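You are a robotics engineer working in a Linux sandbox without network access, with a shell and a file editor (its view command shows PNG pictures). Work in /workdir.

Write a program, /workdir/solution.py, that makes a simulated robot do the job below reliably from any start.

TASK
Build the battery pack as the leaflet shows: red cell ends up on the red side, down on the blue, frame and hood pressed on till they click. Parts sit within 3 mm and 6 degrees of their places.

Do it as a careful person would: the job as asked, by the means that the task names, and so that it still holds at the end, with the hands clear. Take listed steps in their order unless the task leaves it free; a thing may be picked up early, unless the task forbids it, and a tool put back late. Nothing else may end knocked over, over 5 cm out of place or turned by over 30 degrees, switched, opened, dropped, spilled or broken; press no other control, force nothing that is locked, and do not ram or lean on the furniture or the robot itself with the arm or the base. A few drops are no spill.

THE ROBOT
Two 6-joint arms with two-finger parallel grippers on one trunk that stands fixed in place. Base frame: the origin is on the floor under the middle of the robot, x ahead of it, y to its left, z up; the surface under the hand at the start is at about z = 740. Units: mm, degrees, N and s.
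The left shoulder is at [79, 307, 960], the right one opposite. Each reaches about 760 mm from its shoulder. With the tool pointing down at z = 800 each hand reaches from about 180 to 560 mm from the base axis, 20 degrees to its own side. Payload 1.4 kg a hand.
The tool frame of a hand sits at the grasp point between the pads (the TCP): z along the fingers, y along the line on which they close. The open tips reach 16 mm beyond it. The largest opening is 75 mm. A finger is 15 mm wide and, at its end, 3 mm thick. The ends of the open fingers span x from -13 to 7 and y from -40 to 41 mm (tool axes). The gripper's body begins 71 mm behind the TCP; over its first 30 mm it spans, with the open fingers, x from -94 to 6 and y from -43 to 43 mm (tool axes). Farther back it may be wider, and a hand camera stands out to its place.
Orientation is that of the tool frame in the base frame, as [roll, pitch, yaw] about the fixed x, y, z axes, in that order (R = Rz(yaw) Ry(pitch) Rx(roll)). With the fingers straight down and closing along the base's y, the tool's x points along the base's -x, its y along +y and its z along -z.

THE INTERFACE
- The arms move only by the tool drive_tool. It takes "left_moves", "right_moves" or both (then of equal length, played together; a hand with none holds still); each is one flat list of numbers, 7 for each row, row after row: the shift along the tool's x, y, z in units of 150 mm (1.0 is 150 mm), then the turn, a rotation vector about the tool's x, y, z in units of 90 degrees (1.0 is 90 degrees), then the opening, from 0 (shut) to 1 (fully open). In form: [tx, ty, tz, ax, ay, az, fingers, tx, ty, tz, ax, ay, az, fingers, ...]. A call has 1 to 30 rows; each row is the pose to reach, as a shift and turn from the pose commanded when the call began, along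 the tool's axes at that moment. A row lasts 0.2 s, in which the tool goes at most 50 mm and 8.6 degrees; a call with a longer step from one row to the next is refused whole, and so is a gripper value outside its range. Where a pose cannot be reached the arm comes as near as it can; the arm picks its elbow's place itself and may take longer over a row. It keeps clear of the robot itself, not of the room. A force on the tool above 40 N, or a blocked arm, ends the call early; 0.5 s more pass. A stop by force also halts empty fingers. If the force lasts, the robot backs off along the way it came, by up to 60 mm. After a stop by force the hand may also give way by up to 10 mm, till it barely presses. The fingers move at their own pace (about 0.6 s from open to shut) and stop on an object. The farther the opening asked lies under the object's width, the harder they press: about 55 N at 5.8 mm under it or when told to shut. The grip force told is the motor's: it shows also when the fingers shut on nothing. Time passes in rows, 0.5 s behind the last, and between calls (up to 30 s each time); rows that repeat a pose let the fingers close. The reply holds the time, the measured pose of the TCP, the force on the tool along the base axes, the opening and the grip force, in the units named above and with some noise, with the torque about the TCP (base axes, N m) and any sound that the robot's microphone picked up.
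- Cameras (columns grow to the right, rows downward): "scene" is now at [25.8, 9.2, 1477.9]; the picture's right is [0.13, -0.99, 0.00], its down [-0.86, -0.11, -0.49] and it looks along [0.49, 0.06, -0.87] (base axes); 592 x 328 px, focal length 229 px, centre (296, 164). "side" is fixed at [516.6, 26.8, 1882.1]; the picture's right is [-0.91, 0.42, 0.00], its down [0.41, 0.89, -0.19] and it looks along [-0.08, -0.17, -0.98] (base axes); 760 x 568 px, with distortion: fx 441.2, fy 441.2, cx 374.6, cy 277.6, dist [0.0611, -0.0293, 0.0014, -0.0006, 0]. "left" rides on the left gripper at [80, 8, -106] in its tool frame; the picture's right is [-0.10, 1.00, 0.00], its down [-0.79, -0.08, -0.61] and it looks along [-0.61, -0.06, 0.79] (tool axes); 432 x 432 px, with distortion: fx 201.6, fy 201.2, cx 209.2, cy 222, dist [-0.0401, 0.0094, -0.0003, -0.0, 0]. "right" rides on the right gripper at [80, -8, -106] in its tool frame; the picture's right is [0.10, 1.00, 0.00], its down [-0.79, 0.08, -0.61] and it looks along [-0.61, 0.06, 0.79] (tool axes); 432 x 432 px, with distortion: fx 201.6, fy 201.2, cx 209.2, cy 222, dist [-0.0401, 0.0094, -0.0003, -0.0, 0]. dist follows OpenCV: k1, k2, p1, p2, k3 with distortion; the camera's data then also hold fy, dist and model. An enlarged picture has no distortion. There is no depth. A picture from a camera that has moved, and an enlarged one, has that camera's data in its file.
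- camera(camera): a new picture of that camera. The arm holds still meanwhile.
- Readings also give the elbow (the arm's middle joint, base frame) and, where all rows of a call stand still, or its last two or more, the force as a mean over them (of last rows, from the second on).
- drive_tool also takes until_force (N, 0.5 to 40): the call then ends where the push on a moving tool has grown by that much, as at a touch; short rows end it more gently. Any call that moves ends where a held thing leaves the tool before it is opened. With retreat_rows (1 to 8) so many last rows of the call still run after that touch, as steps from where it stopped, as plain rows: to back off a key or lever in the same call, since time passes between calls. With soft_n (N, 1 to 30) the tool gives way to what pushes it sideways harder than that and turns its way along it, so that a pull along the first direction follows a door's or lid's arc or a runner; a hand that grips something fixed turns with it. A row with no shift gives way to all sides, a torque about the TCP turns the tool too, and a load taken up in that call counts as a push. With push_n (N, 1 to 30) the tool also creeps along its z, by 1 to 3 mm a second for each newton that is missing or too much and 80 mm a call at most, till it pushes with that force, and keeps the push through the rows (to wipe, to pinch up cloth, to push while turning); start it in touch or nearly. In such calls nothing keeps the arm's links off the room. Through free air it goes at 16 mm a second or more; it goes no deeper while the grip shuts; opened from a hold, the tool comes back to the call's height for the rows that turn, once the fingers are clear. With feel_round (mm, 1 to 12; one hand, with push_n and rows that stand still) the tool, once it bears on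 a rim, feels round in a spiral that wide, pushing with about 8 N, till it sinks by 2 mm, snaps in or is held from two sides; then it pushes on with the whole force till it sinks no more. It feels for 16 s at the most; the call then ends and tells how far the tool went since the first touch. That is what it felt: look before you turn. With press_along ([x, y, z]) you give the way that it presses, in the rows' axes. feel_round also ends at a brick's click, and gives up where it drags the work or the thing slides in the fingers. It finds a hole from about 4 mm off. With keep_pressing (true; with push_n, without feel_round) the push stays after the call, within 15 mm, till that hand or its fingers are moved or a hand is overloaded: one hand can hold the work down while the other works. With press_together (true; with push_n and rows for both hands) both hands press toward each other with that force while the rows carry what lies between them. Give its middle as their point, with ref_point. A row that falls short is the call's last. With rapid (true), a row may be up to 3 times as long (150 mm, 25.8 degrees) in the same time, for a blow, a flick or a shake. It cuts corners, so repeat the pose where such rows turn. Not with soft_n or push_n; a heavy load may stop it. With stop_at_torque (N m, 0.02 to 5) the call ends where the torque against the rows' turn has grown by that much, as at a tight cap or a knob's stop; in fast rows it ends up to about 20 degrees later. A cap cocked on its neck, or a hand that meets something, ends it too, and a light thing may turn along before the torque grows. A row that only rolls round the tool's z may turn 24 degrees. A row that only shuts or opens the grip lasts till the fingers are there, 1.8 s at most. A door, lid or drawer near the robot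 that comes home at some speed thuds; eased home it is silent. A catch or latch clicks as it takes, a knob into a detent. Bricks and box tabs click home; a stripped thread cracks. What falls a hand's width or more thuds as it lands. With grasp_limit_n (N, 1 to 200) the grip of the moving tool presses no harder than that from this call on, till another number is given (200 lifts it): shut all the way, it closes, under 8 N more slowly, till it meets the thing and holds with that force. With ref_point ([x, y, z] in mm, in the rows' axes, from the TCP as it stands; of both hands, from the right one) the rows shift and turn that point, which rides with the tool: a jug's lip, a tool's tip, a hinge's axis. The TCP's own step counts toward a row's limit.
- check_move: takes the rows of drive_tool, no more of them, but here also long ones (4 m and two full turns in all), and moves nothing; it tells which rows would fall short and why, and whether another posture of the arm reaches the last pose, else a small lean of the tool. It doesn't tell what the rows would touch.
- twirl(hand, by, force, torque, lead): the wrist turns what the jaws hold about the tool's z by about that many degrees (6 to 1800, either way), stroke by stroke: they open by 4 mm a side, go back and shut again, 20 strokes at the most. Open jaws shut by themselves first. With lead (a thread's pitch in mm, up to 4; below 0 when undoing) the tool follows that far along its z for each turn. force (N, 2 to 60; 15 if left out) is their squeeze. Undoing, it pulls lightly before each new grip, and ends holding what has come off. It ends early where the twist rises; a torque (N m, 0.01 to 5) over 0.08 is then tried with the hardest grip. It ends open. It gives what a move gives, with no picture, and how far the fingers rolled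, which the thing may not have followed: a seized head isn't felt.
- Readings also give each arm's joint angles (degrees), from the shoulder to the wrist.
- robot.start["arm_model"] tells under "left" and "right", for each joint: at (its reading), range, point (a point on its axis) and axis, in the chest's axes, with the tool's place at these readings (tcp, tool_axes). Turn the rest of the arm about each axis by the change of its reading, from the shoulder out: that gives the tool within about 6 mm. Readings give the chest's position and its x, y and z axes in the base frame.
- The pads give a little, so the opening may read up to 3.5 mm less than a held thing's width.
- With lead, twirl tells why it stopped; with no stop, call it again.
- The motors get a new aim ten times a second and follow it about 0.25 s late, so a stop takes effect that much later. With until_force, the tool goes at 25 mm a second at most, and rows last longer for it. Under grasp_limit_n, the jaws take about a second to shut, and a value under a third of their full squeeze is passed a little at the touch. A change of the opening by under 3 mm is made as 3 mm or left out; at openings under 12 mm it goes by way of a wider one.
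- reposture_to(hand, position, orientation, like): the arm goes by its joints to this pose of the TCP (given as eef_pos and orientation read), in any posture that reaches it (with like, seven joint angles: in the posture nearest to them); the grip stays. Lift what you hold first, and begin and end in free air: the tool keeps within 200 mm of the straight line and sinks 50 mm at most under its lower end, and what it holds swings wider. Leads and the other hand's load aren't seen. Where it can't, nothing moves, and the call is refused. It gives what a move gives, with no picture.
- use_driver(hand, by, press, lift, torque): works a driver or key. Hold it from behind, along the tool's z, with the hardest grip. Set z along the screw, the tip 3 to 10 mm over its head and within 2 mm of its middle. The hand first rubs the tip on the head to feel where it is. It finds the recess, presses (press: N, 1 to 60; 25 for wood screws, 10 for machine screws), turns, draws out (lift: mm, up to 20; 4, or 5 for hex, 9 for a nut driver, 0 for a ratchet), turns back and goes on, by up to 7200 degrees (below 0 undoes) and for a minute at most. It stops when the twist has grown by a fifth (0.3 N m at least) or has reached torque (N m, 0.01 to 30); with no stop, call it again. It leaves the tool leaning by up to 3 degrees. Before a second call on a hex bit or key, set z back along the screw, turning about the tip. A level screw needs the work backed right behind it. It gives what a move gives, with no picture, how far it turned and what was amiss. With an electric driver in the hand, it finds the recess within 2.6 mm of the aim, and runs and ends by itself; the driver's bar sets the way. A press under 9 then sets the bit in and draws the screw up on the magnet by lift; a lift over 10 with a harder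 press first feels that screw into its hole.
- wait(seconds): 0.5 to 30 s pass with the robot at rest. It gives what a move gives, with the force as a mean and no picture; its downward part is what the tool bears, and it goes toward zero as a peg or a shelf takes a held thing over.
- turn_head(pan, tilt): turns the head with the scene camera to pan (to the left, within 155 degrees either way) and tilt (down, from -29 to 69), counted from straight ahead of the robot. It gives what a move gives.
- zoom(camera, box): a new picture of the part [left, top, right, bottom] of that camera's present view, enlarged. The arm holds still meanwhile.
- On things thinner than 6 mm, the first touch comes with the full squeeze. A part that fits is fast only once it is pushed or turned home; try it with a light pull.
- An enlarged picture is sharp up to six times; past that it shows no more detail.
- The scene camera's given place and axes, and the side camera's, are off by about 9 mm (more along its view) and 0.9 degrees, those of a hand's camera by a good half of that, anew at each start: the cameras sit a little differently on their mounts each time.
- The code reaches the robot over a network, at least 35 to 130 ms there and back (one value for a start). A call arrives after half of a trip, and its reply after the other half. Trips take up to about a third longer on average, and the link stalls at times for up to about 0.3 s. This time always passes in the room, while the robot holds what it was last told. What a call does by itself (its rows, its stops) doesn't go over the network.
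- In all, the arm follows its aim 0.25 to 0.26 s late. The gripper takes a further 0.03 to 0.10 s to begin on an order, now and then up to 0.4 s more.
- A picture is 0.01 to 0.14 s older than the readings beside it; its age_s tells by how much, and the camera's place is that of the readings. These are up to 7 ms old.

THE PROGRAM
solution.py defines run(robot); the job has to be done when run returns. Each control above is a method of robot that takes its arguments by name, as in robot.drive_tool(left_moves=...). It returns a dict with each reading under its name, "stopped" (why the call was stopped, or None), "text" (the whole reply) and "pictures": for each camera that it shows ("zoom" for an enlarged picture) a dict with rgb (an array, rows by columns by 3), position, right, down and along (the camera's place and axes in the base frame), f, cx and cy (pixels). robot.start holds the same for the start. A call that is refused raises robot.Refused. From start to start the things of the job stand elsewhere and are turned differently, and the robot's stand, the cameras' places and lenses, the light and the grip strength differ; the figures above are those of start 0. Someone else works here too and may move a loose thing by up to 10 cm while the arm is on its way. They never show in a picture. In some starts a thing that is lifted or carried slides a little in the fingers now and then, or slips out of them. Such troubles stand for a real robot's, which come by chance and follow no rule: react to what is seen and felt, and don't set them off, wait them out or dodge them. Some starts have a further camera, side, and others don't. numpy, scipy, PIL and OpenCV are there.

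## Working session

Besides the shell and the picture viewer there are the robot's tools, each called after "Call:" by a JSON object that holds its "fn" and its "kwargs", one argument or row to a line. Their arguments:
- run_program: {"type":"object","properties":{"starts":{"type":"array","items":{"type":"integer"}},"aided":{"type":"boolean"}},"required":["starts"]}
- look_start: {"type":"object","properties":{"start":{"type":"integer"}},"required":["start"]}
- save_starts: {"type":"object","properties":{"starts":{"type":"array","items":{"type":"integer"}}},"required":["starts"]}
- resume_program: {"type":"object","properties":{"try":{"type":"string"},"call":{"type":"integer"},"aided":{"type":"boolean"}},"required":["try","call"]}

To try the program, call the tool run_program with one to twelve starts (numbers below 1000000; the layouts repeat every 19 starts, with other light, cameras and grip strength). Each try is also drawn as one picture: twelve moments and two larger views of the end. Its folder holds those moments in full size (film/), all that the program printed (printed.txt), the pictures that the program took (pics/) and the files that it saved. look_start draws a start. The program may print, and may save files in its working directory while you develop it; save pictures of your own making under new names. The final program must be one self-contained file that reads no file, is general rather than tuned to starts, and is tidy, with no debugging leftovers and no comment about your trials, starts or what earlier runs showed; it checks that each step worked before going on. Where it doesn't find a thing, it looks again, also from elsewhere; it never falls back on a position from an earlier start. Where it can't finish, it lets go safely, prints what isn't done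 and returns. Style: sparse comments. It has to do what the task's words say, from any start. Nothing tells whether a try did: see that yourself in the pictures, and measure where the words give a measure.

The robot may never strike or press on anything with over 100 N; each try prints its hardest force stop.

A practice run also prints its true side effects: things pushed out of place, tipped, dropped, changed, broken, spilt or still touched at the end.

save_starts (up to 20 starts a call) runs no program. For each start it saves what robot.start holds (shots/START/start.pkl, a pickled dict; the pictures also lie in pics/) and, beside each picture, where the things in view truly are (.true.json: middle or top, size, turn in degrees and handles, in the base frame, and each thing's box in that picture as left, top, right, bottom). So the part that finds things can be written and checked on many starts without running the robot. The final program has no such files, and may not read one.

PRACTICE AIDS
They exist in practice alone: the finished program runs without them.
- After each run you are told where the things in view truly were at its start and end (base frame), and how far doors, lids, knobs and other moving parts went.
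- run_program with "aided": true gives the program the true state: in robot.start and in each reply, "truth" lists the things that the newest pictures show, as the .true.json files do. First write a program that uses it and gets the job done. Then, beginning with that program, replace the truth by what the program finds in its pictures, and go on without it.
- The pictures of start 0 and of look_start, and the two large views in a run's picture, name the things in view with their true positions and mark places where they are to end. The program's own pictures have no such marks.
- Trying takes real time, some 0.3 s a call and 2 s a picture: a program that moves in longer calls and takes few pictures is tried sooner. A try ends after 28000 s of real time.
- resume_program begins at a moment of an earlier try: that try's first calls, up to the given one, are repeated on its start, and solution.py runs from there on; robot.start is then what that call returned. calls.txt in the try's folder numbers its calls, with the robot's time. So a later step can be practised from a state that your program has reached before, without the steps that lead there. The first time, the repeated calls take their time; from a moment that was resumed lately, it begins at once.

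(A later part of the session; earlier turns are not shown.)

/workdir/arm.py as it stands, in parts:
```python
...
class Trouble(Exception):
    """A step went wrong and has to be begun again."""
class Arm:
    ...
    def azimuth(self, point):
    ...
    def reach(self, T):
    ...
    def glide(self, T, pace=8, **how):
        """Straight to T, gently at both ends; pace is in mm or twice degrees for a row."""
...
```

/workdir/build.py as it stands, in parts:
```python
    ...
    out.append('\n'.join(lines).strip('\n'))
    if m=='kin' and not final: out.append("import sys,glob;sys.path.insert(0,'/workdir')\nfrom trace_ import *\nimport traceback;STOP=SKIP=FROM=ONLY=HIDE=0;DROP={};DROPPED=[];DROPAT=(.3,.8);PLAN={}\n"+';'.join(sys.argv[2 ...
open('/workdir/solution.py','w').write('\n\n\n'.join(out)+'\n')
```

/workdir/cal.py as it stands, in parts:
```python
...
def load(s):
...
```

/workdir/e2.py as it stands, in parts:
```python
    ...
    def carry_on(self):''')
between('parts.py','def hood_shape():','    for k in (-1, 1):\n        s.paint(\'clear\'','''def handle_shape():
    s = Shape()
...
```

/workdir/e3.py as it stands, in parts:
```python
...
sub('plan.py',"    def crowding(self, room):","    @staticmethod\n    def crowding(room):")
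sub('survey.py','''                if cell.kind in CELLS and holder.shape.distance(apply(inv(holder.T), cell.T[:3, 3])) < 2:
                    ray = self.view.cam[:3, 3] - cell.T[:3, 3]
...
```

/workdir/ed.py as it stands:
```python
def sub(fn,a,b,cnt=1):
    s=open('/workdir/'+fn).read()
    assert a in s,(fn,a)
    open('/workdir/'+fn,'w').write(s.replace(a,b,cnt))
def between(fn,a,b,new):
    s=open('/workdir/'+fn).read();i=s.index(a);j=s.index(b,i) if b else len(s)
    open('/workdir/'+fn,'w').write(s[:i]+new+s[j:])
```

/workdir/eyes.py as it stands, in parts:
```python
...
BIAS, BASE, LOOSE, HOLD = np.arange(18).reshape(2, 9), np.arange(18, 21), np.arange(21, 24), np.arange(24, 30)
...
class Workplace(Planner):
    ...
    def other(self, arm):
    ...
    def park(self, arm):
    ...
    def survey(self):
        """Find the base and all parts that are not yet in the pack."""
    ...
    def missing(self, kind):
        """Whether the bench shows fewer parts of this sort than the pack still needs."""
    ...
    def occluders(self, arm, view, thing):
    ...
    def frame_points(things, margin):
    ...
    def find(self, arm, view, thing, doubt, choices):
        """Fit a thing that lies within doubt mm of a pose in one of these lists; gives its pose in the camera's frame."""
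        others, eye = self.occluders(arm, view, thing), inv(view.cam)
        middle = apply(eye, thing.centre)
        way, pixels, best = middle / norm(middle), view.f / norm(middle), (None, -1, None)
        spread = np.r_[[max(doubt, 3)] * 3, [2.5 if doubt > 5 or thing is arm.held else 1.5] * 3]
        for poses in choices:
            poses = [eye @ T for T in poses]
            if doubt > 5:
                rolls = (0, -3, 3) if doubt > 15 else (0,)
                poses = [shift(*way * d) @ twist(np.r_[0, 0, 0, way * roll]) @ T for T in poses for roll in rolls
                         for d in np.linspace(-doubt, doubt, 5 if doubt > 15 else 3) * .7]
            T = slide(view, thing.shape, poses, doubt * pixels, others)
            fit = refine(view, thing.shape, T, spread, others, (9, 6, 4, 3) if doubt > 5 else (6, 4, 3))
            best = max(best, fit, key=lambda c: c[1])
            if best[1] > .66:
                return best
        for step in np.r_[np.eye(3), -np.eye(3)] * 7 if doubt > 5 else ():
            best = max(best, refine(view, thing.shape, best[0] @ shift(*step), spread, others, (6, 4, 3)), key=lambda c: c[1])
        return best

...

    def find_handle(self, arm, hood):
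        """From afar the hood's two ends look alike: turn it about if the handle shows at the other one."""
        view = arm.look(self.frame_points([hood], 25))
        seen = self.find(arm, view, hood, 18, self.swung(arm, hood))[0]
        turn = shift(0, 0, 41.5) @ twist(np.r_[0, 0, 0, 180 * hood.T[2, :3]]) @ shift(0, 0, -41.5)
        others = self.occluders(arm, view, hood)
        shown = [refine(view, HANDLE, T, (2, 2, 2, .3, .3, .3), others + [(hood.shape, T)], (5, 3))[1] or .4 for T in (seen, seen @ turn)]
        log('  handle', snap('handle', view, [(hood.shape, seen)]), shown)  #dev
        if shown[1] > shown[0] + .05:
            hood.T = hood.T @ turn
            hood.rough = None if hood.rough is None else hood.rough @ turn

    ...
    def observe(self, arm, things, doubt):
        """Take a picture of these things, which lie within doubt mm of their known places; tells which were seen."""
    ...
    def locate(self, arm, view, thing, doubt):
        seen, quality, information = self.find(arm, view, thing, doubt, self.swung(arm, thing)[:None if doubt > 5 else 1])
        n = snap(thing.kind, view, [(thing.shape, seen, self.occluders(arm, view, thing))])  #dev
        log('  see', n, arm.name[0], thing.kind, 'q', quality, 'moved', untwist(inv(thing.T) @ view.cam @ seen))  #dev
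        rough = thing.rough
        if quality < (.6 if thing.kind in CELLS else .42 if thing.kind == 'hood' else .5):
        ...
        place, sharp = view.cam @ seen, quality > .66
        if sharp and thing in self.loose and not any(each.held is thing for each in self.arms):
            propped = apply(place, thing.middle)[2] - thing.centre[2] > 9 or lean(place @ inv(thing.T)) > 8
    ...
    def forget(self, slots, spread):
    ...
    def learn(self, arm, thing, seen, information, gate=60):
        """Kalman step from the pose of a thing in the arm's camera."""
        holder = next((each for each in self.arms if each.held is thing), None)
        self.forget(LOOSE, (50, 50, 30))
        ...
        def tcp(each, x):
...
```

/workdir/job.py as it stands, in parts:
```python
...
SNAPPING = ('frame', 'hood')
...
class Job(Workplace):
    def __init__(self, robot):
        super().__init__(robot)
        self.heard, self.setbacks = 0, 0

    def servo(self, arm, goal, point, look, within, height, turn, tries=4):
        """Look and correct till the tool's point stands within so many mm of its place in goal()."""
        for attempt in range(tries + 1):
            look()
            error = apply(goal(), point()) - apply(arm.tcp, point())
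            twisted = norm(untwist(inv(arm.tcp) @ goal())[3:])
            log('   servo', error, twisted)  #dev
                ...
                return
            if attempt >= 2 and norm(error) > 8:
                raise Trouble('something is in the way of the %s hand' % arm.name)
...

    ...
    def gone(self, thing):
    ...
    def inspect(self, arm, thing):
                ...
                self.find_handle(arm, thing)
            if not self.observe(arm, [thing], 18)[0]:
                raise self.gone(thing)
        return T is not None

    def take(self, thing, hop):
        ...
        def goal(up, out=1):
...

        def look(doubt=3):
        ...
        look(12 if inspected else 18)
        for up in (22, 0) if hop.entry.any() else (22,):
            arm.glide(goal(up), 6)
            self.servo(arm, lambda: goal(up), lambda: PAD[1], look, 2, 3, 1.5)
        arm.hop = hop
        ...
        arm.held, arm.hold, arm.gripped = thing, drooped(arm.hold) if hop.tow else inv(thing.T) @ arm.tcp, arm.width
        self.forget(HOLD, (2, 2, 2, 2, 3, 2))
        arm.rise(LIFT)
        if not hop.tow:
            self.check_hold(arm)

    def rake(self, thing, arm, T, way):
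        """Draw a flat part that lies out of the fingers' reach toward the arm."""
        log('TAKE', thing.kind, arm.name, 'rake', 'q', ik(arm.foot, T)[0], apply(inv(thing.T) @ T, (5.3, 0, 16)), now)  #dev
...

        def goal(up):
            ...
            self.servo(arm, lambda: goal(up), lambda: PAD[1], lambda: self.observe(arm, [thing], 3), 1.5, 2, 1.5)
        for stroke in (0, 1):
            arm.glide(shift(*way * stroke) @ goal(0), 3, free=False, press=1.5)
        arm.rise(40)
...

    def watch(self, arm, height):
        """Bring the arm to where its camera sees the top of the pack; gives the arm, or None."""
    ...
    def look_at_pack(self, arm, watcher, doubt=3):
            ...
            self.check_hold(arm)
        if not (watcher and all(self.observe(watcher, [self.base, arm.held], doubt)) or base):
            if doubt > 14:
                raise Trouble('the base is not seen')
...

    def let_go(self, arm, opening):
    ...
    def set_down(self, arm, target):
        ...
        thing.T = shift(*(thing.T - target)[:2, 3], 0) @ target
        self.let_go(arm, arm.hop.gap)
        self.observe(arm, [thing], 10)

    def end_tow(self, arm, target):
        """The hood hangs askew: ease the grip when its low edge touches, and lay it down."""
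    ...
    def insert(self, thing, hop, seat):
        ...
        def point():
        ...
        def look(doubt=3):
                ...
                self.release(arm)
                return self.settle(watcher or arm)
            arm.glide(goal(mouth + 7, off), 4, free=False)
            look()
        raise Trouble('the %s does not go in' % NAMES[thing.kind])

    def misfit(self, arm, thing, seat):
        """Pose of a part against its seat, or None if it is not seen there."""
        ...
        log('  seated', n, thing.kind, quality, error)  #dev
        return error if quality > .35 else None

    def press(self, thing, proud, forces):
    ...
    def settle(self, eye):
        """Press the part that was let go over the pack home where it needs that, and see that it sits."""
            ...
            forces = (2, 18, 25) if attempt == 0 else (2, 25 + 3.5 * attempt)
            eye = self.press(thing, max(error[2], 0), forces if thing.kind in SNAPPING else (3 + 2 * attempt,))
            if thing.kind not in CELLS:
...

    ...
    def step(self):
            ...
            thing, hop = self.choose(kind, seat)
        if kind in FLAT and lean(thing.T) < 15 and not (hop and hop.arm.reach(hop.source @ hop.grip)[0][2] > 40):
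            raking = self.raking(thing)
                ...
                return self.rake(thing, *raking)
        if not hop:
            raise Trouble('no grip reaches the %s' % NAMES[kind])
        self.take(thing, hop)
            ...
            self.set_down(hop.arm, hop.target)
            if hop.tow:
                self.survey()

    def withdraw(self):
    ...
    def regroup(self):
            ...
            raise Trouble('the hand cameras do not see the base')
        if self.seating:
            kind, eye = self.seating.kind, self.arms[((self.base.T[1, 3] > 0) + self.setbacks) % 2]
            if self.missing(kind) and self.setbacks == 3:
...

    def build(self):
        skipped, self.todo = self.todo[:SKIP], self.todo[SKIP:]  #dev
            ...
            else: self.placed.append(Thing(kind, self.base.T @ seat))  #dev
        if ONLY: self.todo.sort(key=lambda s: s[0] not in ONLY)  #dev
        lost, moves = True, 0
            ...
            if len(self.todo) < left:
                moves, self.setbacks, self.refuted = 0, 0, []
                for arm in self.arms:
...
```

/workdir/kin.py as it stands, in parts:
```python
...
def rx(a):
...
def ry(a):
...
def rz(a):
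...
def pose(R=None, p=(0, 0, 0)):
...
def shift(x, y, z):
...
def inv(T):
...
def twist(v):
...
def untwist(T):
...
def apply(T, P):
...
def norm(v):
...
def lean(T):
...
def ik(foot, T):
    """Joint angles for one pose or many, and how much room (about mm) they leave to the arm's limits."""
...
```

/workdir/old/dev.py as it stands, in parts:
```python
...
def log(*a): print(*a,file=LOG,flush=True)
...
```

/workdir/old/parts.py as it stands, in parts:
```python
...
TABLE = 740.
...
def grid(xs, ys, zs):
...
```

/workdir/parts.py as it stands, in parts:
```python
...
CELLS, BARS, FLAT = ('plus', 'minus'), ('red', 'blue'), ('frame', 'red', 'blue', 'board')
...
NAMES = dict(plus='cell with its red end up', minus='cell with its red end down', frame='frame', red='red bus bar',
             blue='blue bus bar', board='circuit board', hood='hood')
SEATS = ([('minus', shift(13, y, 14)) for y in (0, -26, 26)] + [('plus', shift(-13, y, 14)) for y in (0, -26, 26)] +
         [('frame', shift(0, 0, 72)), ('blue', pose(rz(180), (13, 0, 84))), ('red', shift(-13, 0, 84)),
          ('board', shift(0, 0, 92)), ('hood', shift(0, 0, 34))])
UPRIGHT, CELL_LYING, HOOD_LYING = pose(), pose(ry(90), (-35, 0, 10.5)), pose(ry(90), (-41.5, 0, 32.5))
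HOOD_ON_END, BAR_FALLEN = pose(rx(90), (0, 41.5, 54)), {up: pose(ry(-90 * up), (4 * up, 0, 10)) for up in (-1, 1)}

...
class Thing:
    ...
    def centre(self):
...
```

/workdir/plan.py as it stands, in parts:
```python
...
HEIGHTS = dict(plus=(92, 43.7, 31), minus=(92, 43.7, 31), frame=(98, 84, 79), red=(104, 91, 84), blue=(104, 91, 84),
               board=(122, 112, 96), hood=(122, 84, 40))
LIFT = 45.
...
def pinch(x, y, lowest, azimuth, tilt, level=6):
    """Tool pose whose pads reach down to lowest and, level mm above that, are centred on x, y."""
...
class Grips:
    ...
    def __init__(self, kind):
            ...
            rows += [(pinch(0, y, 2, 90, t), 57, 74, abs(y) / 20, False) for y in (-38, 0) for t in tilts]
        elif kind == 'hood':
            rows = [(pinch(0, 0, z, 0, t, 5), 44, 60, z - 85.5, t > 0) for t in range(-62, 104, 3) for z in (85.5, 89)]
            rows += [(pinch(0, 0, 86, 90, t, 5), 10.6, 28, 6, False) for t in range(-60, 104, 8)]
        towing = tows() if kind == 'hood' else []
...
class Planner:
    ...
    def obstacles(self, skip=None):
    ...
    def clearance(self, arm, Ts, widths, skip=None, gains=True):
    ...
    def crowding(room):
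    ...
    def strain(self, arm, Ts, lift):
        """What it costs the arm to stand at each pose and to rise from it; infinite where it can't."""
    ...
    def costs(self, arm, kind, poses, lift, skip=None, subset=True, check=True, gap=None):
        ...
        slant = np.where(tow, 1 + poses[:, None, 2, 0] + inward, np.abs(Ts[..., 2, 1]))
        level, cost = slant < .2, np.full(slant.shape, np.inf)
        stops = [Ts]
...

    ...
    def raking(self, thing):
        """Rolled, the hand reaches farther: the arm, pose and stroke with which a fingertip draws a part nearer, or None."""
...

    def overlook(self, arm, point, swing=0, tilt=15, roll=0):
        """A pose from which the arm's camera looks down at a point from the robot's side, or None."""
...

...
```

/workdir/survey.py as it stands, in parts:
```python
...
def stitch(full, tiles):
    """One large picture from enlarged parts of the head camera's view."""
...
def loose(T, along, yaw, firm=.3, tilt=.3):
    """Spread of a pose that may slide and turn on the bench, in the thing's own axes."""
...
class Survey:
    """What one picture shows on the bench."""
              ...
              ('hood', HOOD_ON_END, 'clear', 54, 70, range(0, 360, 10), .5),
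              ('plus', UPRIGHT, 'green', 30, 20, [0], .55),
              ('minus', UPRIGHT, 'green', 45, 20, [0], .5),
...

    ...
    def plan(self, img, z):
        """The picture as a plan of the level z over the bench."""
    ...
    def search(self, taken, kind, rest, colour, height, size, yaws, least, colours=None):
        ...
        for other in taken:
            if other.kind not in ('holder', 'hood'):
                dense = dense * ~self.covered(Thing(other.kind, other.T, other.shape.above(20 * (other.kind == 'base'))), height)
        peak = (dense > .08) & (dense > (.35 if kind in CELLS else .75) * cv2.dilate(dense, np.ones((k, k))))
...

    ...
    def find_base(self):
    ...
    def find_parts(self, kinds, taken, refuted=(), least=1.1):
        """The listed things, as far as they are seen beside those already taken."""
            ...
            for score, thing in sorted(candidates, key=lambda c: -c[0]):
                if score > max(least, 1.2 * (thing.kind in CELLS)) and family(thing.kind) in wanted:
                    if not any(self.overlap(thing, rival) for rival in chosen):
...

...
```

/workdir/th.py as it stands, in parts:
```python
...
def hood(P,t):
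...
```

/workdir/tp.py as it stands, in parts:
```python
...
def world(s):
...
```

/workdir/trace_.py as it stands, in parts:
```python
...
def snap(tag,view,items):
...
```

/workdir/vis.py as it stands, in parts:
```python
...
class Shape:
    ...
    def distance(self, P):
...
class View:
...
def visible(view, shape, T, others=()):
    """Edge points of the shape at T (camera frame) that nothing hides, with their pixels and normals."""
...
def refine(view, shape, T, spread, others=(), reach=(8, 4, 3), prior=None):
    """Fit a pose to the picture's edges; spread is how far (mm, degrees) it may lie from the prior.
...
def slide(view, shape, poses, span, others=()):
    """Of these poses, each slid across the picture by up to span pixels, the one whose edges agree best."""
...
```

```bash
cd /workdir; cat > /tmp/e1.py <<'E'
from ed import *
# parts / survey
sub('parts.py',"HOOD_ON_END, BAR_FALLEN = pose(rx(90), (0, 41.5, 54)), {up: pose(ry(-90 * up), (4 * up, 0, 10)) for up in (-1, 1)}",
"HOOD_ON_END, HOOD_ON_HANDLE = pose(rx(90), (0, 41.5, 54)), pose(ry(149.5), (-21, 0, 88))\nBAR_FALLEN = {up: pose(ry(-90 * up), (4 * up, 0, 10)) for up in (-1, 1)}")
sub('survey.py',"              ('plus', UPRIGHT, 'green', 30, 20, [0], .55),","              ('hood', HOOD_ON_HANDLE, 'clear', 52, 70, range(0, 360, 10), .5),\n              ('plus', UPRIGHT, 'green', 30, 20, [0], .55),")
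# planner
sub('plan.py',"level, cost = slant < .2, np.full","level, cost = slant < .2 + self.daring / 15, np.full")
sub('plan.py',"    def overlook(self, arm, point,",'''    def toppling(self, hood):
        """The arm, pose and stroke with which the fingertips push a hood that leans on its handle onto its side, or None."""
        way, strokes = -hood.T[:3, 2] * (1, 1, 0) / norm(hood.T[:2, 2]), []
        middle = np.r_[apply(hood.T, (0, 0, 41.5))[:2], TABLE + 85]
        for arm in self.arms:
            choices = grid((40, 60, 80), arm.azimuth(middle) + np.arange(-60, 61, 20), range(0, 60, 6))
            Ts = np.array([pinch(*middle - way * back, azimuth, tilt, .1) for back, azimuth, tilt in choices])
            ends, shut = Ts.copy(), np.zeros(len(Ts))
            ends[:, :3, 3] += np.outer(choices[:, 0] + 30, way)
            room = np.min([self.clearance(arm, T, shut, skip, False) for T, skip in ((Ts, None), (ends, hood), ((Ts + ends) / 2, hood))], 0)
            cost = self.strain(arm, Ts, 40) + self.strain(arm, ends, 40) + 3 * self.crowding(room - 5) + choices @ (.02, 0, .1)
            k = cost.argmin()
            strokes.append((cost[k], (arm, Ts[k], ends[k, :3, 3] - Ts[k, :3, 3])))
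        cost, stroke = min(strokes, key=lambda c: c[0])
        return stroke if np.isfinite(cost) else None

    def overlook(self, arm, point,''')
# eyes
sub('eyes.py','''        way, pixels, best = middle / norm(middle), view.f / norm(middle), (None, -1, None)
        spread = np.r_[[max(doubt, 3)] * 3, [2.5 if doubt > 5 or thing is arm.held else 1.5] * 3]
''','''        way, pixels, fits = middle / norm(middle), view.f / norm(middle), []
        spread = np.r_[[max(doubt, 3)] * 3, [2.5 if doubt > 5 or thing is arm.held else 1.5] * 3]

        def best_with(T, reach):
            """Fits are weighed by their number of edges, lest a pose win that hides most of them."""
            fit = refine(view, thing.shape, T, spread, others, reach)
            fits.append(((fit[1] - .42) * (len(visible(view, thing.shape, fit[0], others)[0]) if fit[1] > .42 else 1), fit))
            return max(fits, key=lambda c: c[0])[1]
''')
between('eyes.py',"            T = slide(view, thing.shape, poses, doubt * pixels, others)\n","    def find_handle",'''            best = best_with(slide(view, thing.shape, poses, doubt * pixels, others), (9, 6, 4, 3) if doubt > 5 else (6, 4, 3))
            if best[1] > .66:
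                return best
        for step in np.r_[np.eye(3), -np.eye(3)] * 7 if doubt > 5 else ():
            best = best_with(best[0] @ shift(*step), (6, 4, 3))
        return best

    def holder(self, thing):
        return next((arm for arm in self.arms if arm.held is thing), None)

    def swung(self, thing):
        """Lists of poses to try for a thing: as it is known, then turned ever farther about the fingers or on the bench."""
        arm = self.holder(thing)
        pivot = apply(arm.tcp, (0, 0, 11)) if arm else thing.centre

        def turned(axis, angles):
            return [shift(*pivot) @ twist(np.r_[0, 0, 0, axis * a]) @ shift(*-pivot) @ thing.T for a in angles]
        choices = [[thing.T]] + ([[arm.tcp @ inv(arm.hop.grip)]] if arm else [])
        if thing.kind != 'base' and (thing.kind not in CELLS or not arm and lean(thing.T) > 30):
            choices += [turned(thing.T[:3, 2] if arm else np.eye(3)[2], (a, -a)) for a in (6, 12, 18, 24)]
        if arm:
            choices += [turned(arm.tcp[:3, 1], (a, -a)) for a in (7, 14, 22, 30)]
        return choices

''')
sub('eyes.py',"self.swung(arm, hood)","self.swung(hood)")
sub('eyes.py',"self.swung(arm, thing)","self.swung(thing)")
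sub('eyes.py',"(5, 3))[1] or .4 for T in (seen, seen @ turn)]","(5, 3))[1] or .52 for T in (seen, seen @ turn)]")
sub('eyes.py',"if shown[1] > shown[0] + .05:","if shown[1] > shown[0] + .08:")
sub('eyes.py',"not any(each.held is thing for each in self.arms):","not self.holder(thing):")
sub('eyes.py',"holder = next((each for each in self.arms if each.held is thing), None)","holder = self.holder(thing)")
# job
sub('job.py',"self.heard, self.setbacks = 0, 0","self.heard, self.setbacks, self.lifted = 0, 0, False")
sub('job.py','''        for attempt in range(tries + 1):
            look()
            error = apply(goal(), point()) - apply(arm.tcp, point())
''','''        error = np.zeros(3)
        for attempt in range(tries + 1):
            look()
            before, error = error, apply(goal(), point()) - apply(arm.tcp, point())
''')
sub('job.py',"if attempt >= 2 and norm(error) > 8:","if attempt >= 2 and norm(error) > 8 and error @ before > 32:")
sub('job.py',"for up in (22, 0) if hop.entry.any() else (22,):","for up in (LIFT, 22, 0) if hop.entry.any() else (22,):")
sub('job.py',"PAD[1], look, 2, 3, 1.5)","PAD[1], look, *((4, 6, 3) if up == LIFT else (2, 3, 1.5)))")
sub('job.py',"        self.forget(HOLD, (2, 2, 2, 2, 3, 2))\n","        self.forget(HOLD, (2, 2, 2, 2, 3, 2))\n        self.lifted = True\n")
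sub('job.py','''    def rake(self, thing, arm, T, way):
        """Draw a flat part that lies out of the fingers' reach toward the arm."""''','''    def stroke(self, thing, arm, T, way):
        """Move a part that no grip can take with a stroke of the shut fingers."""''')
sub('job.py','''        if not self.observe(arm, [thing], 18)[0]:
            raise self.gone(thing)
        for up in (16, 3):''','''        if not self.observe(arm, [thing], 18)[0] and thing.kind in FLAT:
            raise self.gone(thing)
        for up in (16, 3):''')
sub('job.py','''        for stroke in (0, 1):
            arm.glide(shift(*way * stroke)''','''        for share in (0, 1):
            arm.glide(shift(*way * share)''')
between('job.py',"        if not (watcher and all(","            if doubt > 14:",'''        if watcher:
            watched, held = self.observe(watcher, [self.base, arm.held], doubt)
            if watched and not (held or arm.held.kind in CELLS or self.observe(watcher, [arm.held], 16)[0]):
                raise Trouble('the %s does not sit in the fingers' % NAMES[arm.held.kind])
            base = base or watched
        if not base:
''')
sub('job.py','''        self.let_go(arm, arm.hop.gap)
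        self.observe(arm, [thing], 10)
''','''        self.let_go(arm, arm.hop.gap)
        if thing.kind != 'hood':
            self.observe(arm, [thing], 10)
''')
sub('job.py','''                return self.settle(watcher or arm)
            arm.glide(goal(mouth + 7, off), 4, free=False)
            look()
''','''                return self.settle(arm if cell or not watcher else watcher)
            arm.glide(goal(mouth + 7, off), 4, free=False)
            watcher = watcher or self.watch(self.other(arm), mouth + 30)
            look(6)
''')
sub('job.py',"        return error if quality > .35 else None\n",'''        least = .55 if thing.kind in CELLS else .42 if thing.kind == 'hood' else .5
        return error if quality > least and norm(error[:2]) < 6.5 and norm(error[3:]) < 6 else None

    def lies_askew(self, arm, thing, seat):
        """Look for a part on top of the pack, off its seat."""
        middle, proud = shift(*thing.middle), HEIGHTS[thing.kind][1] - seat[2, 3]
        choices = [[self.base.T @ shift(0, 0, z) @ seat @ middle @ pose(rz(yaw) @ tipped) @ inv(middle)]
                   for tipped in (rx(0), rx(12), rx(-12), ry(15), ry(-15)) for z in np.arange(proud, 0, -30)
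                   for yaw in ((0,) if thing.kind in CELLS else (0, 12, -12, 24, -24, 36, -36))]
        thing.T = choices[0][0]
        view = arm.look(self.frame_points([self.base, thing], 20))
        seen, quality, _ = self.find(arm, view, thing, 24, choices)
        thing.T, thing.rough = view.cam @ seen, None
        log('  askew', snap('askew', view, [(thing.shape, seen, self.occluders(arm, view, thing))]), quality, untwist(inv(self.base.T @ seat) @ thing.T))  #dev
        core = apply(thing.T, (0, 0, 81 if thing.kind == 'hood' else 4))
        apart = all(t.shape.distance(apply(inv(t.T), core)) > -1.5 for t in [self.base] + self.placed if t is not thing)
        return apart and quality > (.52 if thing.kind == 'hood' else .6)
''')
sub('job.py',"forces if thing.kind in SNAPPING else","forces if thing.kind in SNAPPING and error[2] < 6 else")
between('job.py',"        if kind in FLAT and lean(thing.T) < 15 and not (hop","        if not hop:\n            raise Trouble('no grip",'''        stroke = self.toppling(thing) if kind == 'hood' and lean(thing.T) > 120 else None
        if kind in FLAT and lean(thing.T) < 15 and thing.T[2, 3] < TABLE + 6:
            stroke = None if hop and hop.arm.reach(hop.source @ hop.grip)[0][2] > 40 else self.raking(thing)
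        if stroke:
            return self.stroke(thing, *stroke)
''')
sub('job.py','''            if hop.tow:
                self.survey()
''','''            if kind == 'hood':
                self.survey()
''')
between('job.py',"        if self.seating:\n            kind, eye","    def build(self):",'''        self.placed, self.seating = [t for t in self.placed if t is not self.seating], None
        if self.lifted and self.missing(self.todo[0][0]):
            self.search_pack(*self.todo[0])

    def search_pack(self, kind, seat):
        """A part that the bench does not show may be in its seat, or lie on the pack and have to be taken up again."""
        thing = self.seating = Thing(kind, self.base.T @ seat)
        self.placed.append(thing)
        for eye in sorted(self.arms, key=lambda arm: -arm.side * self.base.T[1, 3]):
            if self.watch(eye, HEIGHTS[kind][1]):
                error = self.misfit(eye, thing, seat)
                if error is not None and (error[2] < 4 or kind in CELLS or self.setbacks < 2):
                    return self.settle(eye)
                if self.lies_askew(eye, thing, seat):
                    self.loose.append(thing)
                    break
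            thing.T = self.base.T @ seat
            self.park(eye)
        self.placed.remove(thing)
        self.seating = None

''')
sub('job.py',"moves, self.setbacks, self.refuted = 0, 0, []","moves, self.setbacks, self.refuted, self.lifted = 0, 0, [], False")
E
PYTHONPATH=. python3 /tmp/e1.py; python3 build.py dev; cat ts.py tb.py; cat tr.py
```

```text
from survey import *
from dev import *
for fn in sys.argv[1:]:
    s=int(fn.split('start')[1].split('/')[0]);f,tiles=pickle.load(open(fn+'/survey.pkl','rb'))[:2];t0=time.time()
    S=Survey(View(stitch(f,tiles)));b=S.find_base();found=[b]+S.find_parts([k for k,_ in SEATS]+['holder'],[b]);tr=truth(s);out=[]
    d0=b.T[:2,3]-[t for t in tr if t.kind=='base'][0].T[:2,3]
    for t in found:
        c=min([u for u in tr if u.kind==t.kind],key=lambda u:norm(u.T[:3,3]-t.T[:3,3]));e=norm(t.T[:2,3]-c.T[:2,3]-d0)
        a=min(norm(untwist(inv(t.T)@c.T@m)[3:]) for m in symmetries(t.kind if t.kind!='holder' else 'frame'))
        out.append(f"{t.kind[:2]}{'!!' if e>15 or a>6 else ''}:{e:.0f}({t.note[0]*10:.0f},{t.note[1]*10:.0f})") if e>15 or a>6 or t.kind=='minus' or sum(t.note)<1.3 else 0
    print(s,len(found),'%.0fs'%(time.time()-t0),np.round(d0),' '.join(out),'| rej',[(t.kind[:2],int(lean(t.T)),round(float(sc),1)) for sc,t in S.all if t not in found and sc>1.3])
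# tb.py RUN_start:survey:filled ... : survey with part of the pack filled
from survey import *
from dev import *
for a in sys.argv[1:]:
    run,n,filled=a.split(':');filled=int(filled)
    S0=Survey(View(stitch(*pickle.load(open(f'runs/{run}/survey0.pkl','rb'))[:2])));b=S0.find_base()
    pack=[b]
    for kind,seat in SEATS[:filled]:
        if kind in CELLS or kind=='frame': b.shape=b.shape.joined(SHAPES[kind],seat[:3,3])
        else: pack.append(Thing(kind,b.T@seat))
    S=Survey(View(stitch(*pickle.load(open(f'runs/{run}/survey{n}.pkl','rb'))[:2])));t0=time.time()
    found=S.find_parts([k for k,_ in SEATS[filled:]]+['holder'],pack)
    f=lambda t:'%s%s up%+.0f z%.0f %.2f+%.2f'%(t.kind[:2],'L' if lean(t.T)>45 else '',t.T[2,0],t.centre[2]-740,t.note[0],t.note[1])
    out=[]
    for t in found:
        riv=sorted([(s,u) for s,u in S.all if s>1.0 and u is not t and u.kind==t.kind],key=lambda c:-c[0])
        if t.kind in BARS: out.append('%s yaw %.0f %s{%s}'%(np.round(t.centre[:2]).astype(int).tolist(),np.arctan2(t.T[1,1],t.T[0,1])/DEG,f(t),', '.join(f(u) for s,u in riv[:3])))
    print(a,len(found),'%.0fs'%(time.time()-t0),'; '.join(out))
# tr.py : raking plans for far flat parts
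from tp import *
rng=np.random.default_rng(int(sys.argv[1]))
for n in range(int(sys.argv[2])):
    P=world(11);P.walls=[];kind=rng.choice(FLAT) if n else 'red';t=[t for t in P.loose if t.kind==kind][0]
    for a in P.arms: a.foot=a.foot+(-22,0,0);a.reach=lambda T,a=a:ik(a.foot,T)
    P.loose=[u for u in P.loose if u is t or u.kind in('holder','board','hood')]
    if n: t.T=pose(rz(rng.uniform(0,360)),(rng.uniform(720,790),rng.uniform(-420,-230),740))
    txt='';seat=[s for k,s in SEATS if k==kind][0];xy=t.T[:2,3].round()
    for j in range(6):
        h=P.plan(t,seat)
        if not(h and h.arm.reach(h.source@h.grip)[1]>16):
            r=P.raking(t)
            if r: txt+='RAKE%s%s '%(ik(r[0].foot,r[1])[0][[2,5]].round(),apply(inv(t.T)@r[1],(5.3,0,16))[:2].round());t.T=shift(*r[2]*.75)@t.T;continue
        if not h: txt+='FAIL';break
        txt+=f'{h.arm.name}w{h.width:.0f}({h.cost:.0f}) ';t.T=h.target
        if h.final: break
    print(kind,xy,txt,flush=True)
```

```bash
cd /workdir; cat > thd.py <<'E'
# thd.py files... : hood candidates by way of resting
from survey import *
from dev import *
for fn in sys.argv[1:]:
    S=Survey(View(stitch(*pickle.load(open(fn,'rb'))[:2])));b=S.find_base();t0=time.time()
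    found=S.find_parts(['hood','holder'],[b] if b else [])
    best={}
    for s,t in S.all:
        if t.kind=='hood':
            k='up' if lean(t.T)<20 else 'TIP' if lean(t.T)>120 else 'ly' if abs(t.T[2,0])>.7 else 'end'
            best[k]=max(best.get(k,(0,0,0)),(s,*t.note))
    h=[t for t in found if t.kind=='hood']
    print(fn[5:-4],'%.0fs'%(time.time()-t0),[(np.round(t.centre).astype(int).tolist(),int(lean(t.T))) for t in h],' '.join('%s %.2f(%.2f)'%(k,v[0],v[1]) for k,v in best.items()),flush=True)
E
(python3 thd.py runs/038_start70/survey[1234].pkl runs/038_start{58,59,60,62,64}/survey0.pkl > /tmp/o1 &  python3 thd.py runs/038_start{65,66,67,69,70,76,144}/survey0.pkl runs/038_start{64,67}/survey2.pkl > /tmp/o2; wait); sleep 3; cat /tmp/o1 /tmp/o2
```

```text
038_start70/survey1 4s [([338, -319, 773], 89)] ly 1.61(0.74) up 0.00(0.15) end 1.06(0.27) TIP 0.00(0.19)
038_start70/survey2 3s [([523, -318, 784], 149)] ly 0.00(0.24) up 0.00(0.13) end 0.00(0.12) TIP 1.17(0.55)
038_start70/survey3 3s [([524, -318, 783], 149)] ly 0.00(0.18) up 0.00(0.11) end 0.00(0.13) TIP 1.16(0.53)
038_start70/survey4 4s [([521, -319, 784], 149)] ly 0.00(0.22) up 0.00(0.14) end 0.00(0.15) TIP 1.14(0.50)
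038_start58/survey0 3s [([449, -195, 772], 90)] ly 1.41(0.61) up 0.00(0.18) end 1.09(0.33) TIP 0.97(0.42)
038_start59/survey0 2s [([217, -260, 773], 90)] ly 1.23(0.48) up 0.00(0.16) end 0.00(0.20) TIP 0.00(0.18)
038_start60/survey0 3s [([504, -499, 773], 89)] ly 1.42(0.51) up 0.00(0.11) end 0.00(0.19) TIP 0.00(0.18)
038_start62/survey0 3s [([378, -343, 773], 89)] ly 1.43(0.56) up 0.00(0.18) end 0.00(0.17) TIP 0.00(0.21)
038_start64/survey0 3s [([771, -326, 772], 89)] ly 1.59(0.69) up 0.00(0.21) end 1.07(0.29) TIP 0.00(0.25)
038_start65/survey0 4s [([688, -336, 773], 89)] ly 1.59(0.68) up 0.00(0.24) end 0.00(0.23) TIP 1.11(0.29)
038_start66/survey0 3s [([737, -61, 772], 90)] ly 1.49(0.74) up 0.00(0.22) end 0.99(0.37) TIP 0.00(0.23)
038_start67/survey0 3s [([718, -231, 773], 89)] ly 1.42(0.64) up 0.00(0.14) end 1.25(0.52) TIP 0.00(0.23)
038_start69/survey0 3s [([646, -380, 772], 90)] ly 1.18(0.29) up 0.00(0.10) end 0.00(0.14) TIP 0.00(0.13)
038_start70/survey0 3s [([338, -319, 773], 89)] ly 1.63(0.74) up 0.00(0.15) end 1.09(0.27) TIP 0.00(0.18)
038_start76/survey0 3s [([546, -454, 772], 90)] ly 1.46(0.59) up 0.00(0.20) end 1.08(0.27) TIP 1.01(0.31)
038_start144/survey0 3s [([503, -415, 772], 90)] ly 1.43(0.65) up 0.00(0.18) end 1.07(0.27) TIP 0.00(0.13)
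038_start64/survey2 4s [([517, -291, 772], 90)] ly 1.51(0.62) up 0.00(0.16) end 1.03(0.27) TIP 0.00(0.23)
038_start67/survey2 4s [([480, -377, 773], 89)] ly 1.48(0.64) up 0.00(0.14) end 0.00(0.24) TIP 0.93(0.32)
```

```bash
cd /workdir; cat > /tmp/e2.py <<'E'
from ed import *
sub('survey.py',"if other.kind not in ('holder', 'hood'):\n                dense","if other.kind not in ('holder', 'hood') or other.kind == kind:\n                dense")
sub('survey.py',"if score > max(least, 1.2 * (thing.kind in CELLS)) and","if score > max(least - .12 * (thing.kind == 'hood'), 1.2 * (thing.kind in CELLS)) and")
E
PYTHONPATH=. python3 /tmp/e2.py; cat tp.py | head -24; cat > tt.py <<'E'
# tt.py SEED N : fallen hoods (on handle / on end / upright)
from tp import *
rng=np.random.default_rng(int(sys.argv[1]))
for n in range(int(sys.argv[2])):
    L=int(rng.integers(19));P=world(L);t=[t for t in P.loose if t.kind=='hood'][0]
    P.loose=[u for u in P.loose if u is t or u.kind=='holder']
    for kind,seat in SEATS[:10]: P.placed.append(Thing(kind,P.base.T@seat))
    how=n%3;rest=(HOOD_ON_HANDLE,HOOD_ON_END,UPRIGHT)[how]
    while 1:
        t.T=pose(rz(rng.uniform(0,360)),(rng.uniform(330,640),rng.uniform(-450,100),740))@rest
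        if min(u.shape.distance(apply(inv(u.T),t.centre)) for u,_ in P.obstacles(t))>70: break
    txt='';seat=SEATS[-1][1];xy=t.centre[:2].round();t0=time.time()
    for j in range(6):
        if lean(t.T)>120:
            r=P.toppling(t)
            if not r: txt+='FAIL';break
            txt+='TOPPLE%s way %.0f '%(ik(r[0].foot,r[1])[0].round(),norm(r[2]));t.T=t.T@inv(rest)@shift(-48,0,0)@HOOD_LYING;continue
        for depth,P.daring in ((0,0),(2,0),(2,3.5)):
            h=P.plan(t,seat,depth)
            if h: break
        if not h: txt+='FAIL';break
        txt+=f'{h.arm.name}w{h.width:.0f}({h.cost:.0f}){"!"*int(P.daring>0)} ';t.T=h.target;P.daring=0
        if h.final: break
    print(L,['handle','end','up'][how],xy,txt,'%.0fs'%(time.time()-t0),flush=True)
E
(timeout 500 python3 tt.py 1 15 > /tmp/o1 2>&1 & timeout 500 python3 tt.py 2 15 > /tmp/o2 2>&1; wait); sort -k2,2 /tmp/o1 /tmp/o2
```

```text
from plan import *
from dev import *
class A:
    def __init__(s,side): s.side=side;s.foot=np.array([60,300*side,960.]);s.mount=pose(ry(-37.7)@rz(90),(80,8*side,-106));s.hand=Hand(s.mount);s.shunned=[];s.name='L' if side>0 else 'R';s.tcp=fk(s.foot,np.array([85*side,-10,80,75,0,0.]));s.parked=True
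    def azimuth(s,p): return np.arctan2(p[1]-300*s.side,p[0]-60)/DEG
    def reach(s,T): return ik(s.foot,T)
def world(s):
    P=Planner();P.arms=[A(1),A(-1)];tr=truth(s);P.base=[t for t in tr if t.kind=='base'][0];P.loose=[t for t in tr if t.kind!='base'];bx,by=P.base.T[:2,3]
    w=Shape();w.box(0,200,-214,214,-10,300,'');P.walls=[Thing('wall',pose(ry(24),(bx+110,by,740)),w)]
    for side in(-1,1):
        w=Shape()
        for back,top in ((0,85),(20,175),(120,240)): w.box(0,500,side*back,side*350,0,top,'')
        P.walls.append(Thing('wall',shift(bx-114,by+side*521,740),w))
    P.bench=np.array([(bx-510,by-690),(900,by-690),(900,by+690),(bx-510,by+690)],np.float32)
    return P
def tl(T): return int(round(np.arctan2(T[:2,2]@-T[:2,0]/max(norm(T[:2,0]),1e-6) if abs(T[2,0])<.99 else -T[2,0],-T[2,2])/DEG))
if __name__=='__main__':
  for s in map(int,sys.argv[1:]):
    P=world(s);out=[];t0=time.time()
    for kind,seat in SEATS:
        c=[t for t in P.loose if t.kind==kind]
        if not c: out.append(kind+':none');continue
        hops=[(P.plan(t,seat,0),t) for t in c];hops=[h for h in hops if h[0]]
        t=min(hops,key=lambda h:h[0].cost)[1] if hops else c[0];txt=''
1 end [347. -70.] Rw11(23) Lw44(4)  1s
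13 end [535.  11.] Rw11(23) Rw44(3)  1s
14 end [ 484. -101.] Lw11(27) Lw44(3)  0s
16 end [ 393. -254.] Rw11(24) Lw44(4)  1s
16 end [406.  19.] Lw11(25) Lw44(4)  1s
2 end [ 374. -221.] Rw11(25) Rw44(4)  1s
2 end [ 471. -305.] Rw11(24) Rw44(3)  1s
4 end [418. -96.] Rw11(23) Lw44(3)  1s
5 end [ 637. -170.] FAIL 0s
9 end [469.   8.] FAIL 0s
1 handle [ 497. -302.] TOPPLE[-7. 39. 82. 46. -2. -8.] way 90 Rw44(4)  0s
1 handle [ 580. -341.] TOPPLE[ 2. 47. 73. 31.  3.  6.] way 90 Rw11(27) Rw44(4)  1s
10 handle [ 366. -336.] TOPPLE[-5. 30. 99. 51.  0. 42.] way 90 Rw44(3)  0s
10 handle [523.  84.] TOPPLE[-25.  29. 103.  18.   0.   0.] way 90 Lw44(16) Rw44(3)  1s
12 handle [ 434. -166.] TOPPLE[ 8. 32. 95. 52.  0. 48.] way 90 Rw44(19)  0s
15 handle [ 553. -349.] TOPPLE[-11.  33.  94.  29.  -2.  -5.] way 90 Rw44(16) Lw44(3)  2s
2 handle [ 346. -161.] TOPPLE[ 23.  31.  98.  51.  -0. -43.] way 90 Rw44(3)  0s
2 handle [ 387. -353.] TOPPLE[  2.  16. 119.  45.  -0. -48.] way 90 Rw44(19) Rw44(4)  1s
7 handle [428. -17.] TOPPLE[ 40.  30.  98.  35.  -5. -16.] way 90 Lw44(19)  0s
8 handle [379.  70.] TOPPLE[-35.  49.  66.  60.   2.  21.] way 90 Lw44(4)  0s
11 up [ 334. -287.] Lw44(5)  0s
11 up [ 490. -124.] Rw44(5)  0s
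12 up [ 617. -191.] Rw11(23) Lw44(4)  1s
17 up [397. -98.] Lw44(4)  0s
4 up [ 632. -124.] Lw44(3)  0s
4 up [339. -36.] Rw44(16) Lw44(3)  2s
5 up [ 571. -113.] Rw44(7)  0s
5 up [411. -37.] Lw44(7)  0s
5 up [464. -82.] Rw44(8)  0s
8 up [488. -36.] Rw44(4)  0s
```

```bash
cd /workdir; cat > /tmp/e3.py <<'E'
from ed import *
between('plan.py',"    def toppling(self, hood):","    def overlook(self",'''    def toppling(self, hood):
        """The arm, pose and stroke with which the fingertips push a hood from its handle or its end onto its side, or None."""
        across, strokes = hood.T[:3, 0] * (1, 1, 0) / norm(hood.T[:2, 0]), []
        middle = np.r_[apply(hood.T, (0, 0, 41.5))[:2], TABLE + 85]
        for arm, way in [(arm, across * k) for arm in self.arms for k in (1, -1) if k * hood.T[2, 0] < .2]:
            choices = grid((40, 60, 80), arm.azimuth(middle) + np.arange(-60, 61, 20), range(0, 60, 6))
            Ts = np.array([pinch(*middle - way * back, azimuth, tilt, .1) for back, azimuth, tilt in choices])
            ends, shut = Ts.copy(), np.zeros(len(Ts))
            ends[:, :3, 3] += np.outer(choices[:, 0] + 30, way)
            room = np.min([self.clearance(arm, Ts, shut, None, False), self.clearance(arm, ends, shut, hood, False)], 0)
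            cost = self.strain(arm, Ts, 40) + self.strain(arm, ends, 40) + 3 * self.crowding(room - 5) + choices @ (.02, 0, .1)
            k = cost.argmin()
            strokes.append((cost[k], (arm, Ts[k], ends[k, :3, 3] - Ts[k, :3, 3])))
        cost, stroke = min(strokes, key=lambda c: c[0])
        return stroke if np.isfinite(cost) else None

''')
sub('job.py',"stroke = self.toppling(thing) if kind == 'hood' and lean(thing.T) > 120 else None","stroke = self.toppling(thing) if kind == 'hood' and not hop and lean(thing.T) > 45 and abs(thing.T[2, 0]) < .8 else None")
sub('job.py',"        if ONLY: self.todo.sort","        self.lifted = bool(LIFTED)  #dev\n        if ONLY: self.todo.sort")
sub('build.py',"STOP=SKIP=FROM=ONLY=HIDE=0","STOP=SKIP=FROM=ONLY=HIDE=LIFTED=0")
E
PYTHONPATH=. python3 /tmp/e3.py; grep -n " 73[0-9]\.\| 74[0-9]\.\| 75[0-9]\." runs/038_start70/calls.txt | cut -c1-100 | head -14; grep -n " 46[0-9]\.\| 47[0-9]\.\| 48[0-9]\." runs/038_start76/calls.txt | cut -c1-100 | head -14
```

```text
425:425 733.0 s drive_tool
426:426 733.1 s zoom
427:427 737.9 s drive_tool
428:428 739.8 s drive_tool
429:429 741.6 s drive_tool
430:430 744.6 s drive_tool
431:431 745.5 s reposture_to
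432:432 752.1 s drive_tool
433:433 753.6 s drive_tool
434:434 754.7 s turn_head
435:435 755.0 s camera
436:436 755.1 s zoom
437:437 755.3 s zoom
438:438 755.4 s zoom
275:275 462.8 s drive_tool
276:276 462.9 s zoom
277:277 466.3 s drive_tool
278:278 472.9 s drive_tool
279:279 476.5 s drive_tool
280:280 481.5 s drive_tool
281:281 485.3 s drive_tool
282:282 486.3 s turn_head
283:283 486.4 s camera
284:284 486.5 s zoom
285:285 486.6 s zoom
286:286 486.7 s zoom
287:287 486.8 s zoom
288:288 486.8 s zoom
```

```bash
cd /workdir; python3 build.py dev "PLAN={70:dict(SKIP=10,FROM='038_start70'),76:dict(SKIP=6,FROM='038_start76',LIFTED=1,STOP=3)}"; python3 -c "import ast;ast.parse(open('solution.py').read())"
```

```text
(no output)
```

Call:
{"fn": "resume_program", "kwargs": {
  "try": "038_start70",
  "call": 433
}}

```text
start 70: the program ran to its end; ended at 1035 s after 154 calls; force stops 0; side effects: none; picture: runs/039_start70/film.png
truly, at the start (base frame, mm): green pack cell middle [629.0, 63.0, 775.0], turned -51.0 degrees; green pack cell middle [489.0, 49.0, 775.0], turned -92.0 degrees; green pack cell middle [595.0, 12.0, 775.0], turned 7.0 degrees; green pack cell middle [521.0, 113.0, 779.0], turned -83.0 degrees; green pack cell middle [466.0, 156.0, 779.0], turned -83.0 degrees; green pack cell middle [510.0, 212.0, 779.0], turned -83.0 degrees; red bus bar middle [507.0, -421.0, 754.0], turned 54.0 degrees; blue bus bar middle [647.0, -311.0, 754.0], turned -69.0 degrees; green circuit board middle [482.0, -96.0, 749.0], turned -117.0 degrees; white spacer frame middle [333.0, -116.0, 749.0], turned 115.0 degrees; clear pack hood middle [331.0, -307.0, 773.0], turned 85.0 degrees; thing middle [571.0, 465.0, 778.0], turned -90.0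 degrees; yellow cell holder middle [490.0, 159.0, 751.0], turned -83.0 degrees; thing middle [571.0, 675.0, 778.0], turned -90.0 degrees; pack base middle [630.0, -140.0, 781.0], turned -90.0 degrees; thing middle [677.0, 465.0, 778.0], turned -90.0 degrees
truly, at the end (base frame, mm): green pack cell middle [617.0, -114.0, 789.0], turned -61.0 degrees; green pack cell middle [618.0, -140.0, 789.0], turned -121.0 degrees; green pack cell middle [617.0, -166.0, 789.0], turned -11.0 degrees; green pack cell middle [644.0, -166.0, 789.0], turned -113.0 degrees; green pack cell middle [643.0, -140.0, 789.0], turned -124.0 degrees; green pack cell middle [643.0, -114.0, 789.0], turned -113.0 degrees; red bus bar middle [617.0, -140.0, 838.0], turned -91.0 degrees; blue bus bar middle [644.0, -140.0, 838.0], turned -90.0 degrees; green circuit board middle [631.0, -141.0, 842.0], turned -90.0 degrees; white spacer frame middle [630.0, -140.0, 822.0], turned 90.0 degrees; clear pack hood middle [630.0, -140.0, 824.0], turned 91.0 degrees
The pack is built.
```

Call:
{"fn": "resume_program", "kwargs": {
  "try": "038_start76",
  "call": 281
}}

```text
start 76: the program ran to its end; ended at 1066 s after 365 calls; force stops 0; side effects: none; picture: runs/040_start76/film.png
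truly, at the start (base frame, mm): green pack cell middle [613.0, 86.0, 775.0], turned -39.0 degrees; green pack cell middle [519.0, 355.0, 775.0], turned -179.0 degrees; green pack cell middle [417.0, -35.0, 775.0], turned 68.0 degrees; green pack cell middle [500.0, 143.0, 779.0], turned -95.0 degrees; green pack cell middle [454.0, 197.0, 779.0], turned -95.0 degrees; green pack cell middle [508.0, 242.0, 779.0], turned -95.0 degrees; red bus bar middle [463.0, -233.0, 754.0], turned -24.0 degrees; blue bus bar middle [423.0, -150.0, 754.0], turned -162.0 degrees; green circuit board middle [425.0, -397.0, 749.0], turned 97.0 degrees; white spacer frame middle [318.0, 59.0, 749.0], turned -158.0 degrees; clear pack hood middle [553.0, -473.0, 773.0], turned 1.0 degrees; thing middle [521.0, 565.0, 778.0], turned -90.0 degrees; yellow cell holder middle [479.0, 195.0, 751.0], turned -95.0 degrees; pack base middle [580.0, -40.0, 781.0], turned -90.0 degrees; thing middle [627.0, 565.0, 778.0], turned -90.0 degrees
truly, at the end (base frame, mm): green pack cell middle [567.0, -66.0, 789.0], turned -57.0 degrees; green pack cell middle [567.0, -40.0, 789.0], turned 142.0 degrees; green pack cell middle [567.0, -14.0, 789.0], turned 63.0 degrees; green pack cell middle [592.0, -40.0, 789.0], turned -101.0 degrees; green pack cell middle [592.0, -66.0, 789.0], turned -124.0 degrees; green pack cell middle [593.0, -14.0, 789.0], turned -115.0 degrees; red bus bar middle [463.0, -233.0, 754.0], turned -24.0 degrees; blue bus bar middle [592.0, -40.0, 838.0], turned -90.0 degrees; green circuit board middle [425.0, -397.0, 749.0], turned 97.0 degrees; white spacer frame middle [579.0, -40.0, 822.0], turned -90.0 degrees; clear pack hood middle [553.0, -473.0, 773.0],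 turned 1.0 degrees
Setback: the hand cameras do not see the base
Setback: the hand cameras do not see the base
Setback: the right arm was stopped
Not done: red bus bar, circuit board, hood
```

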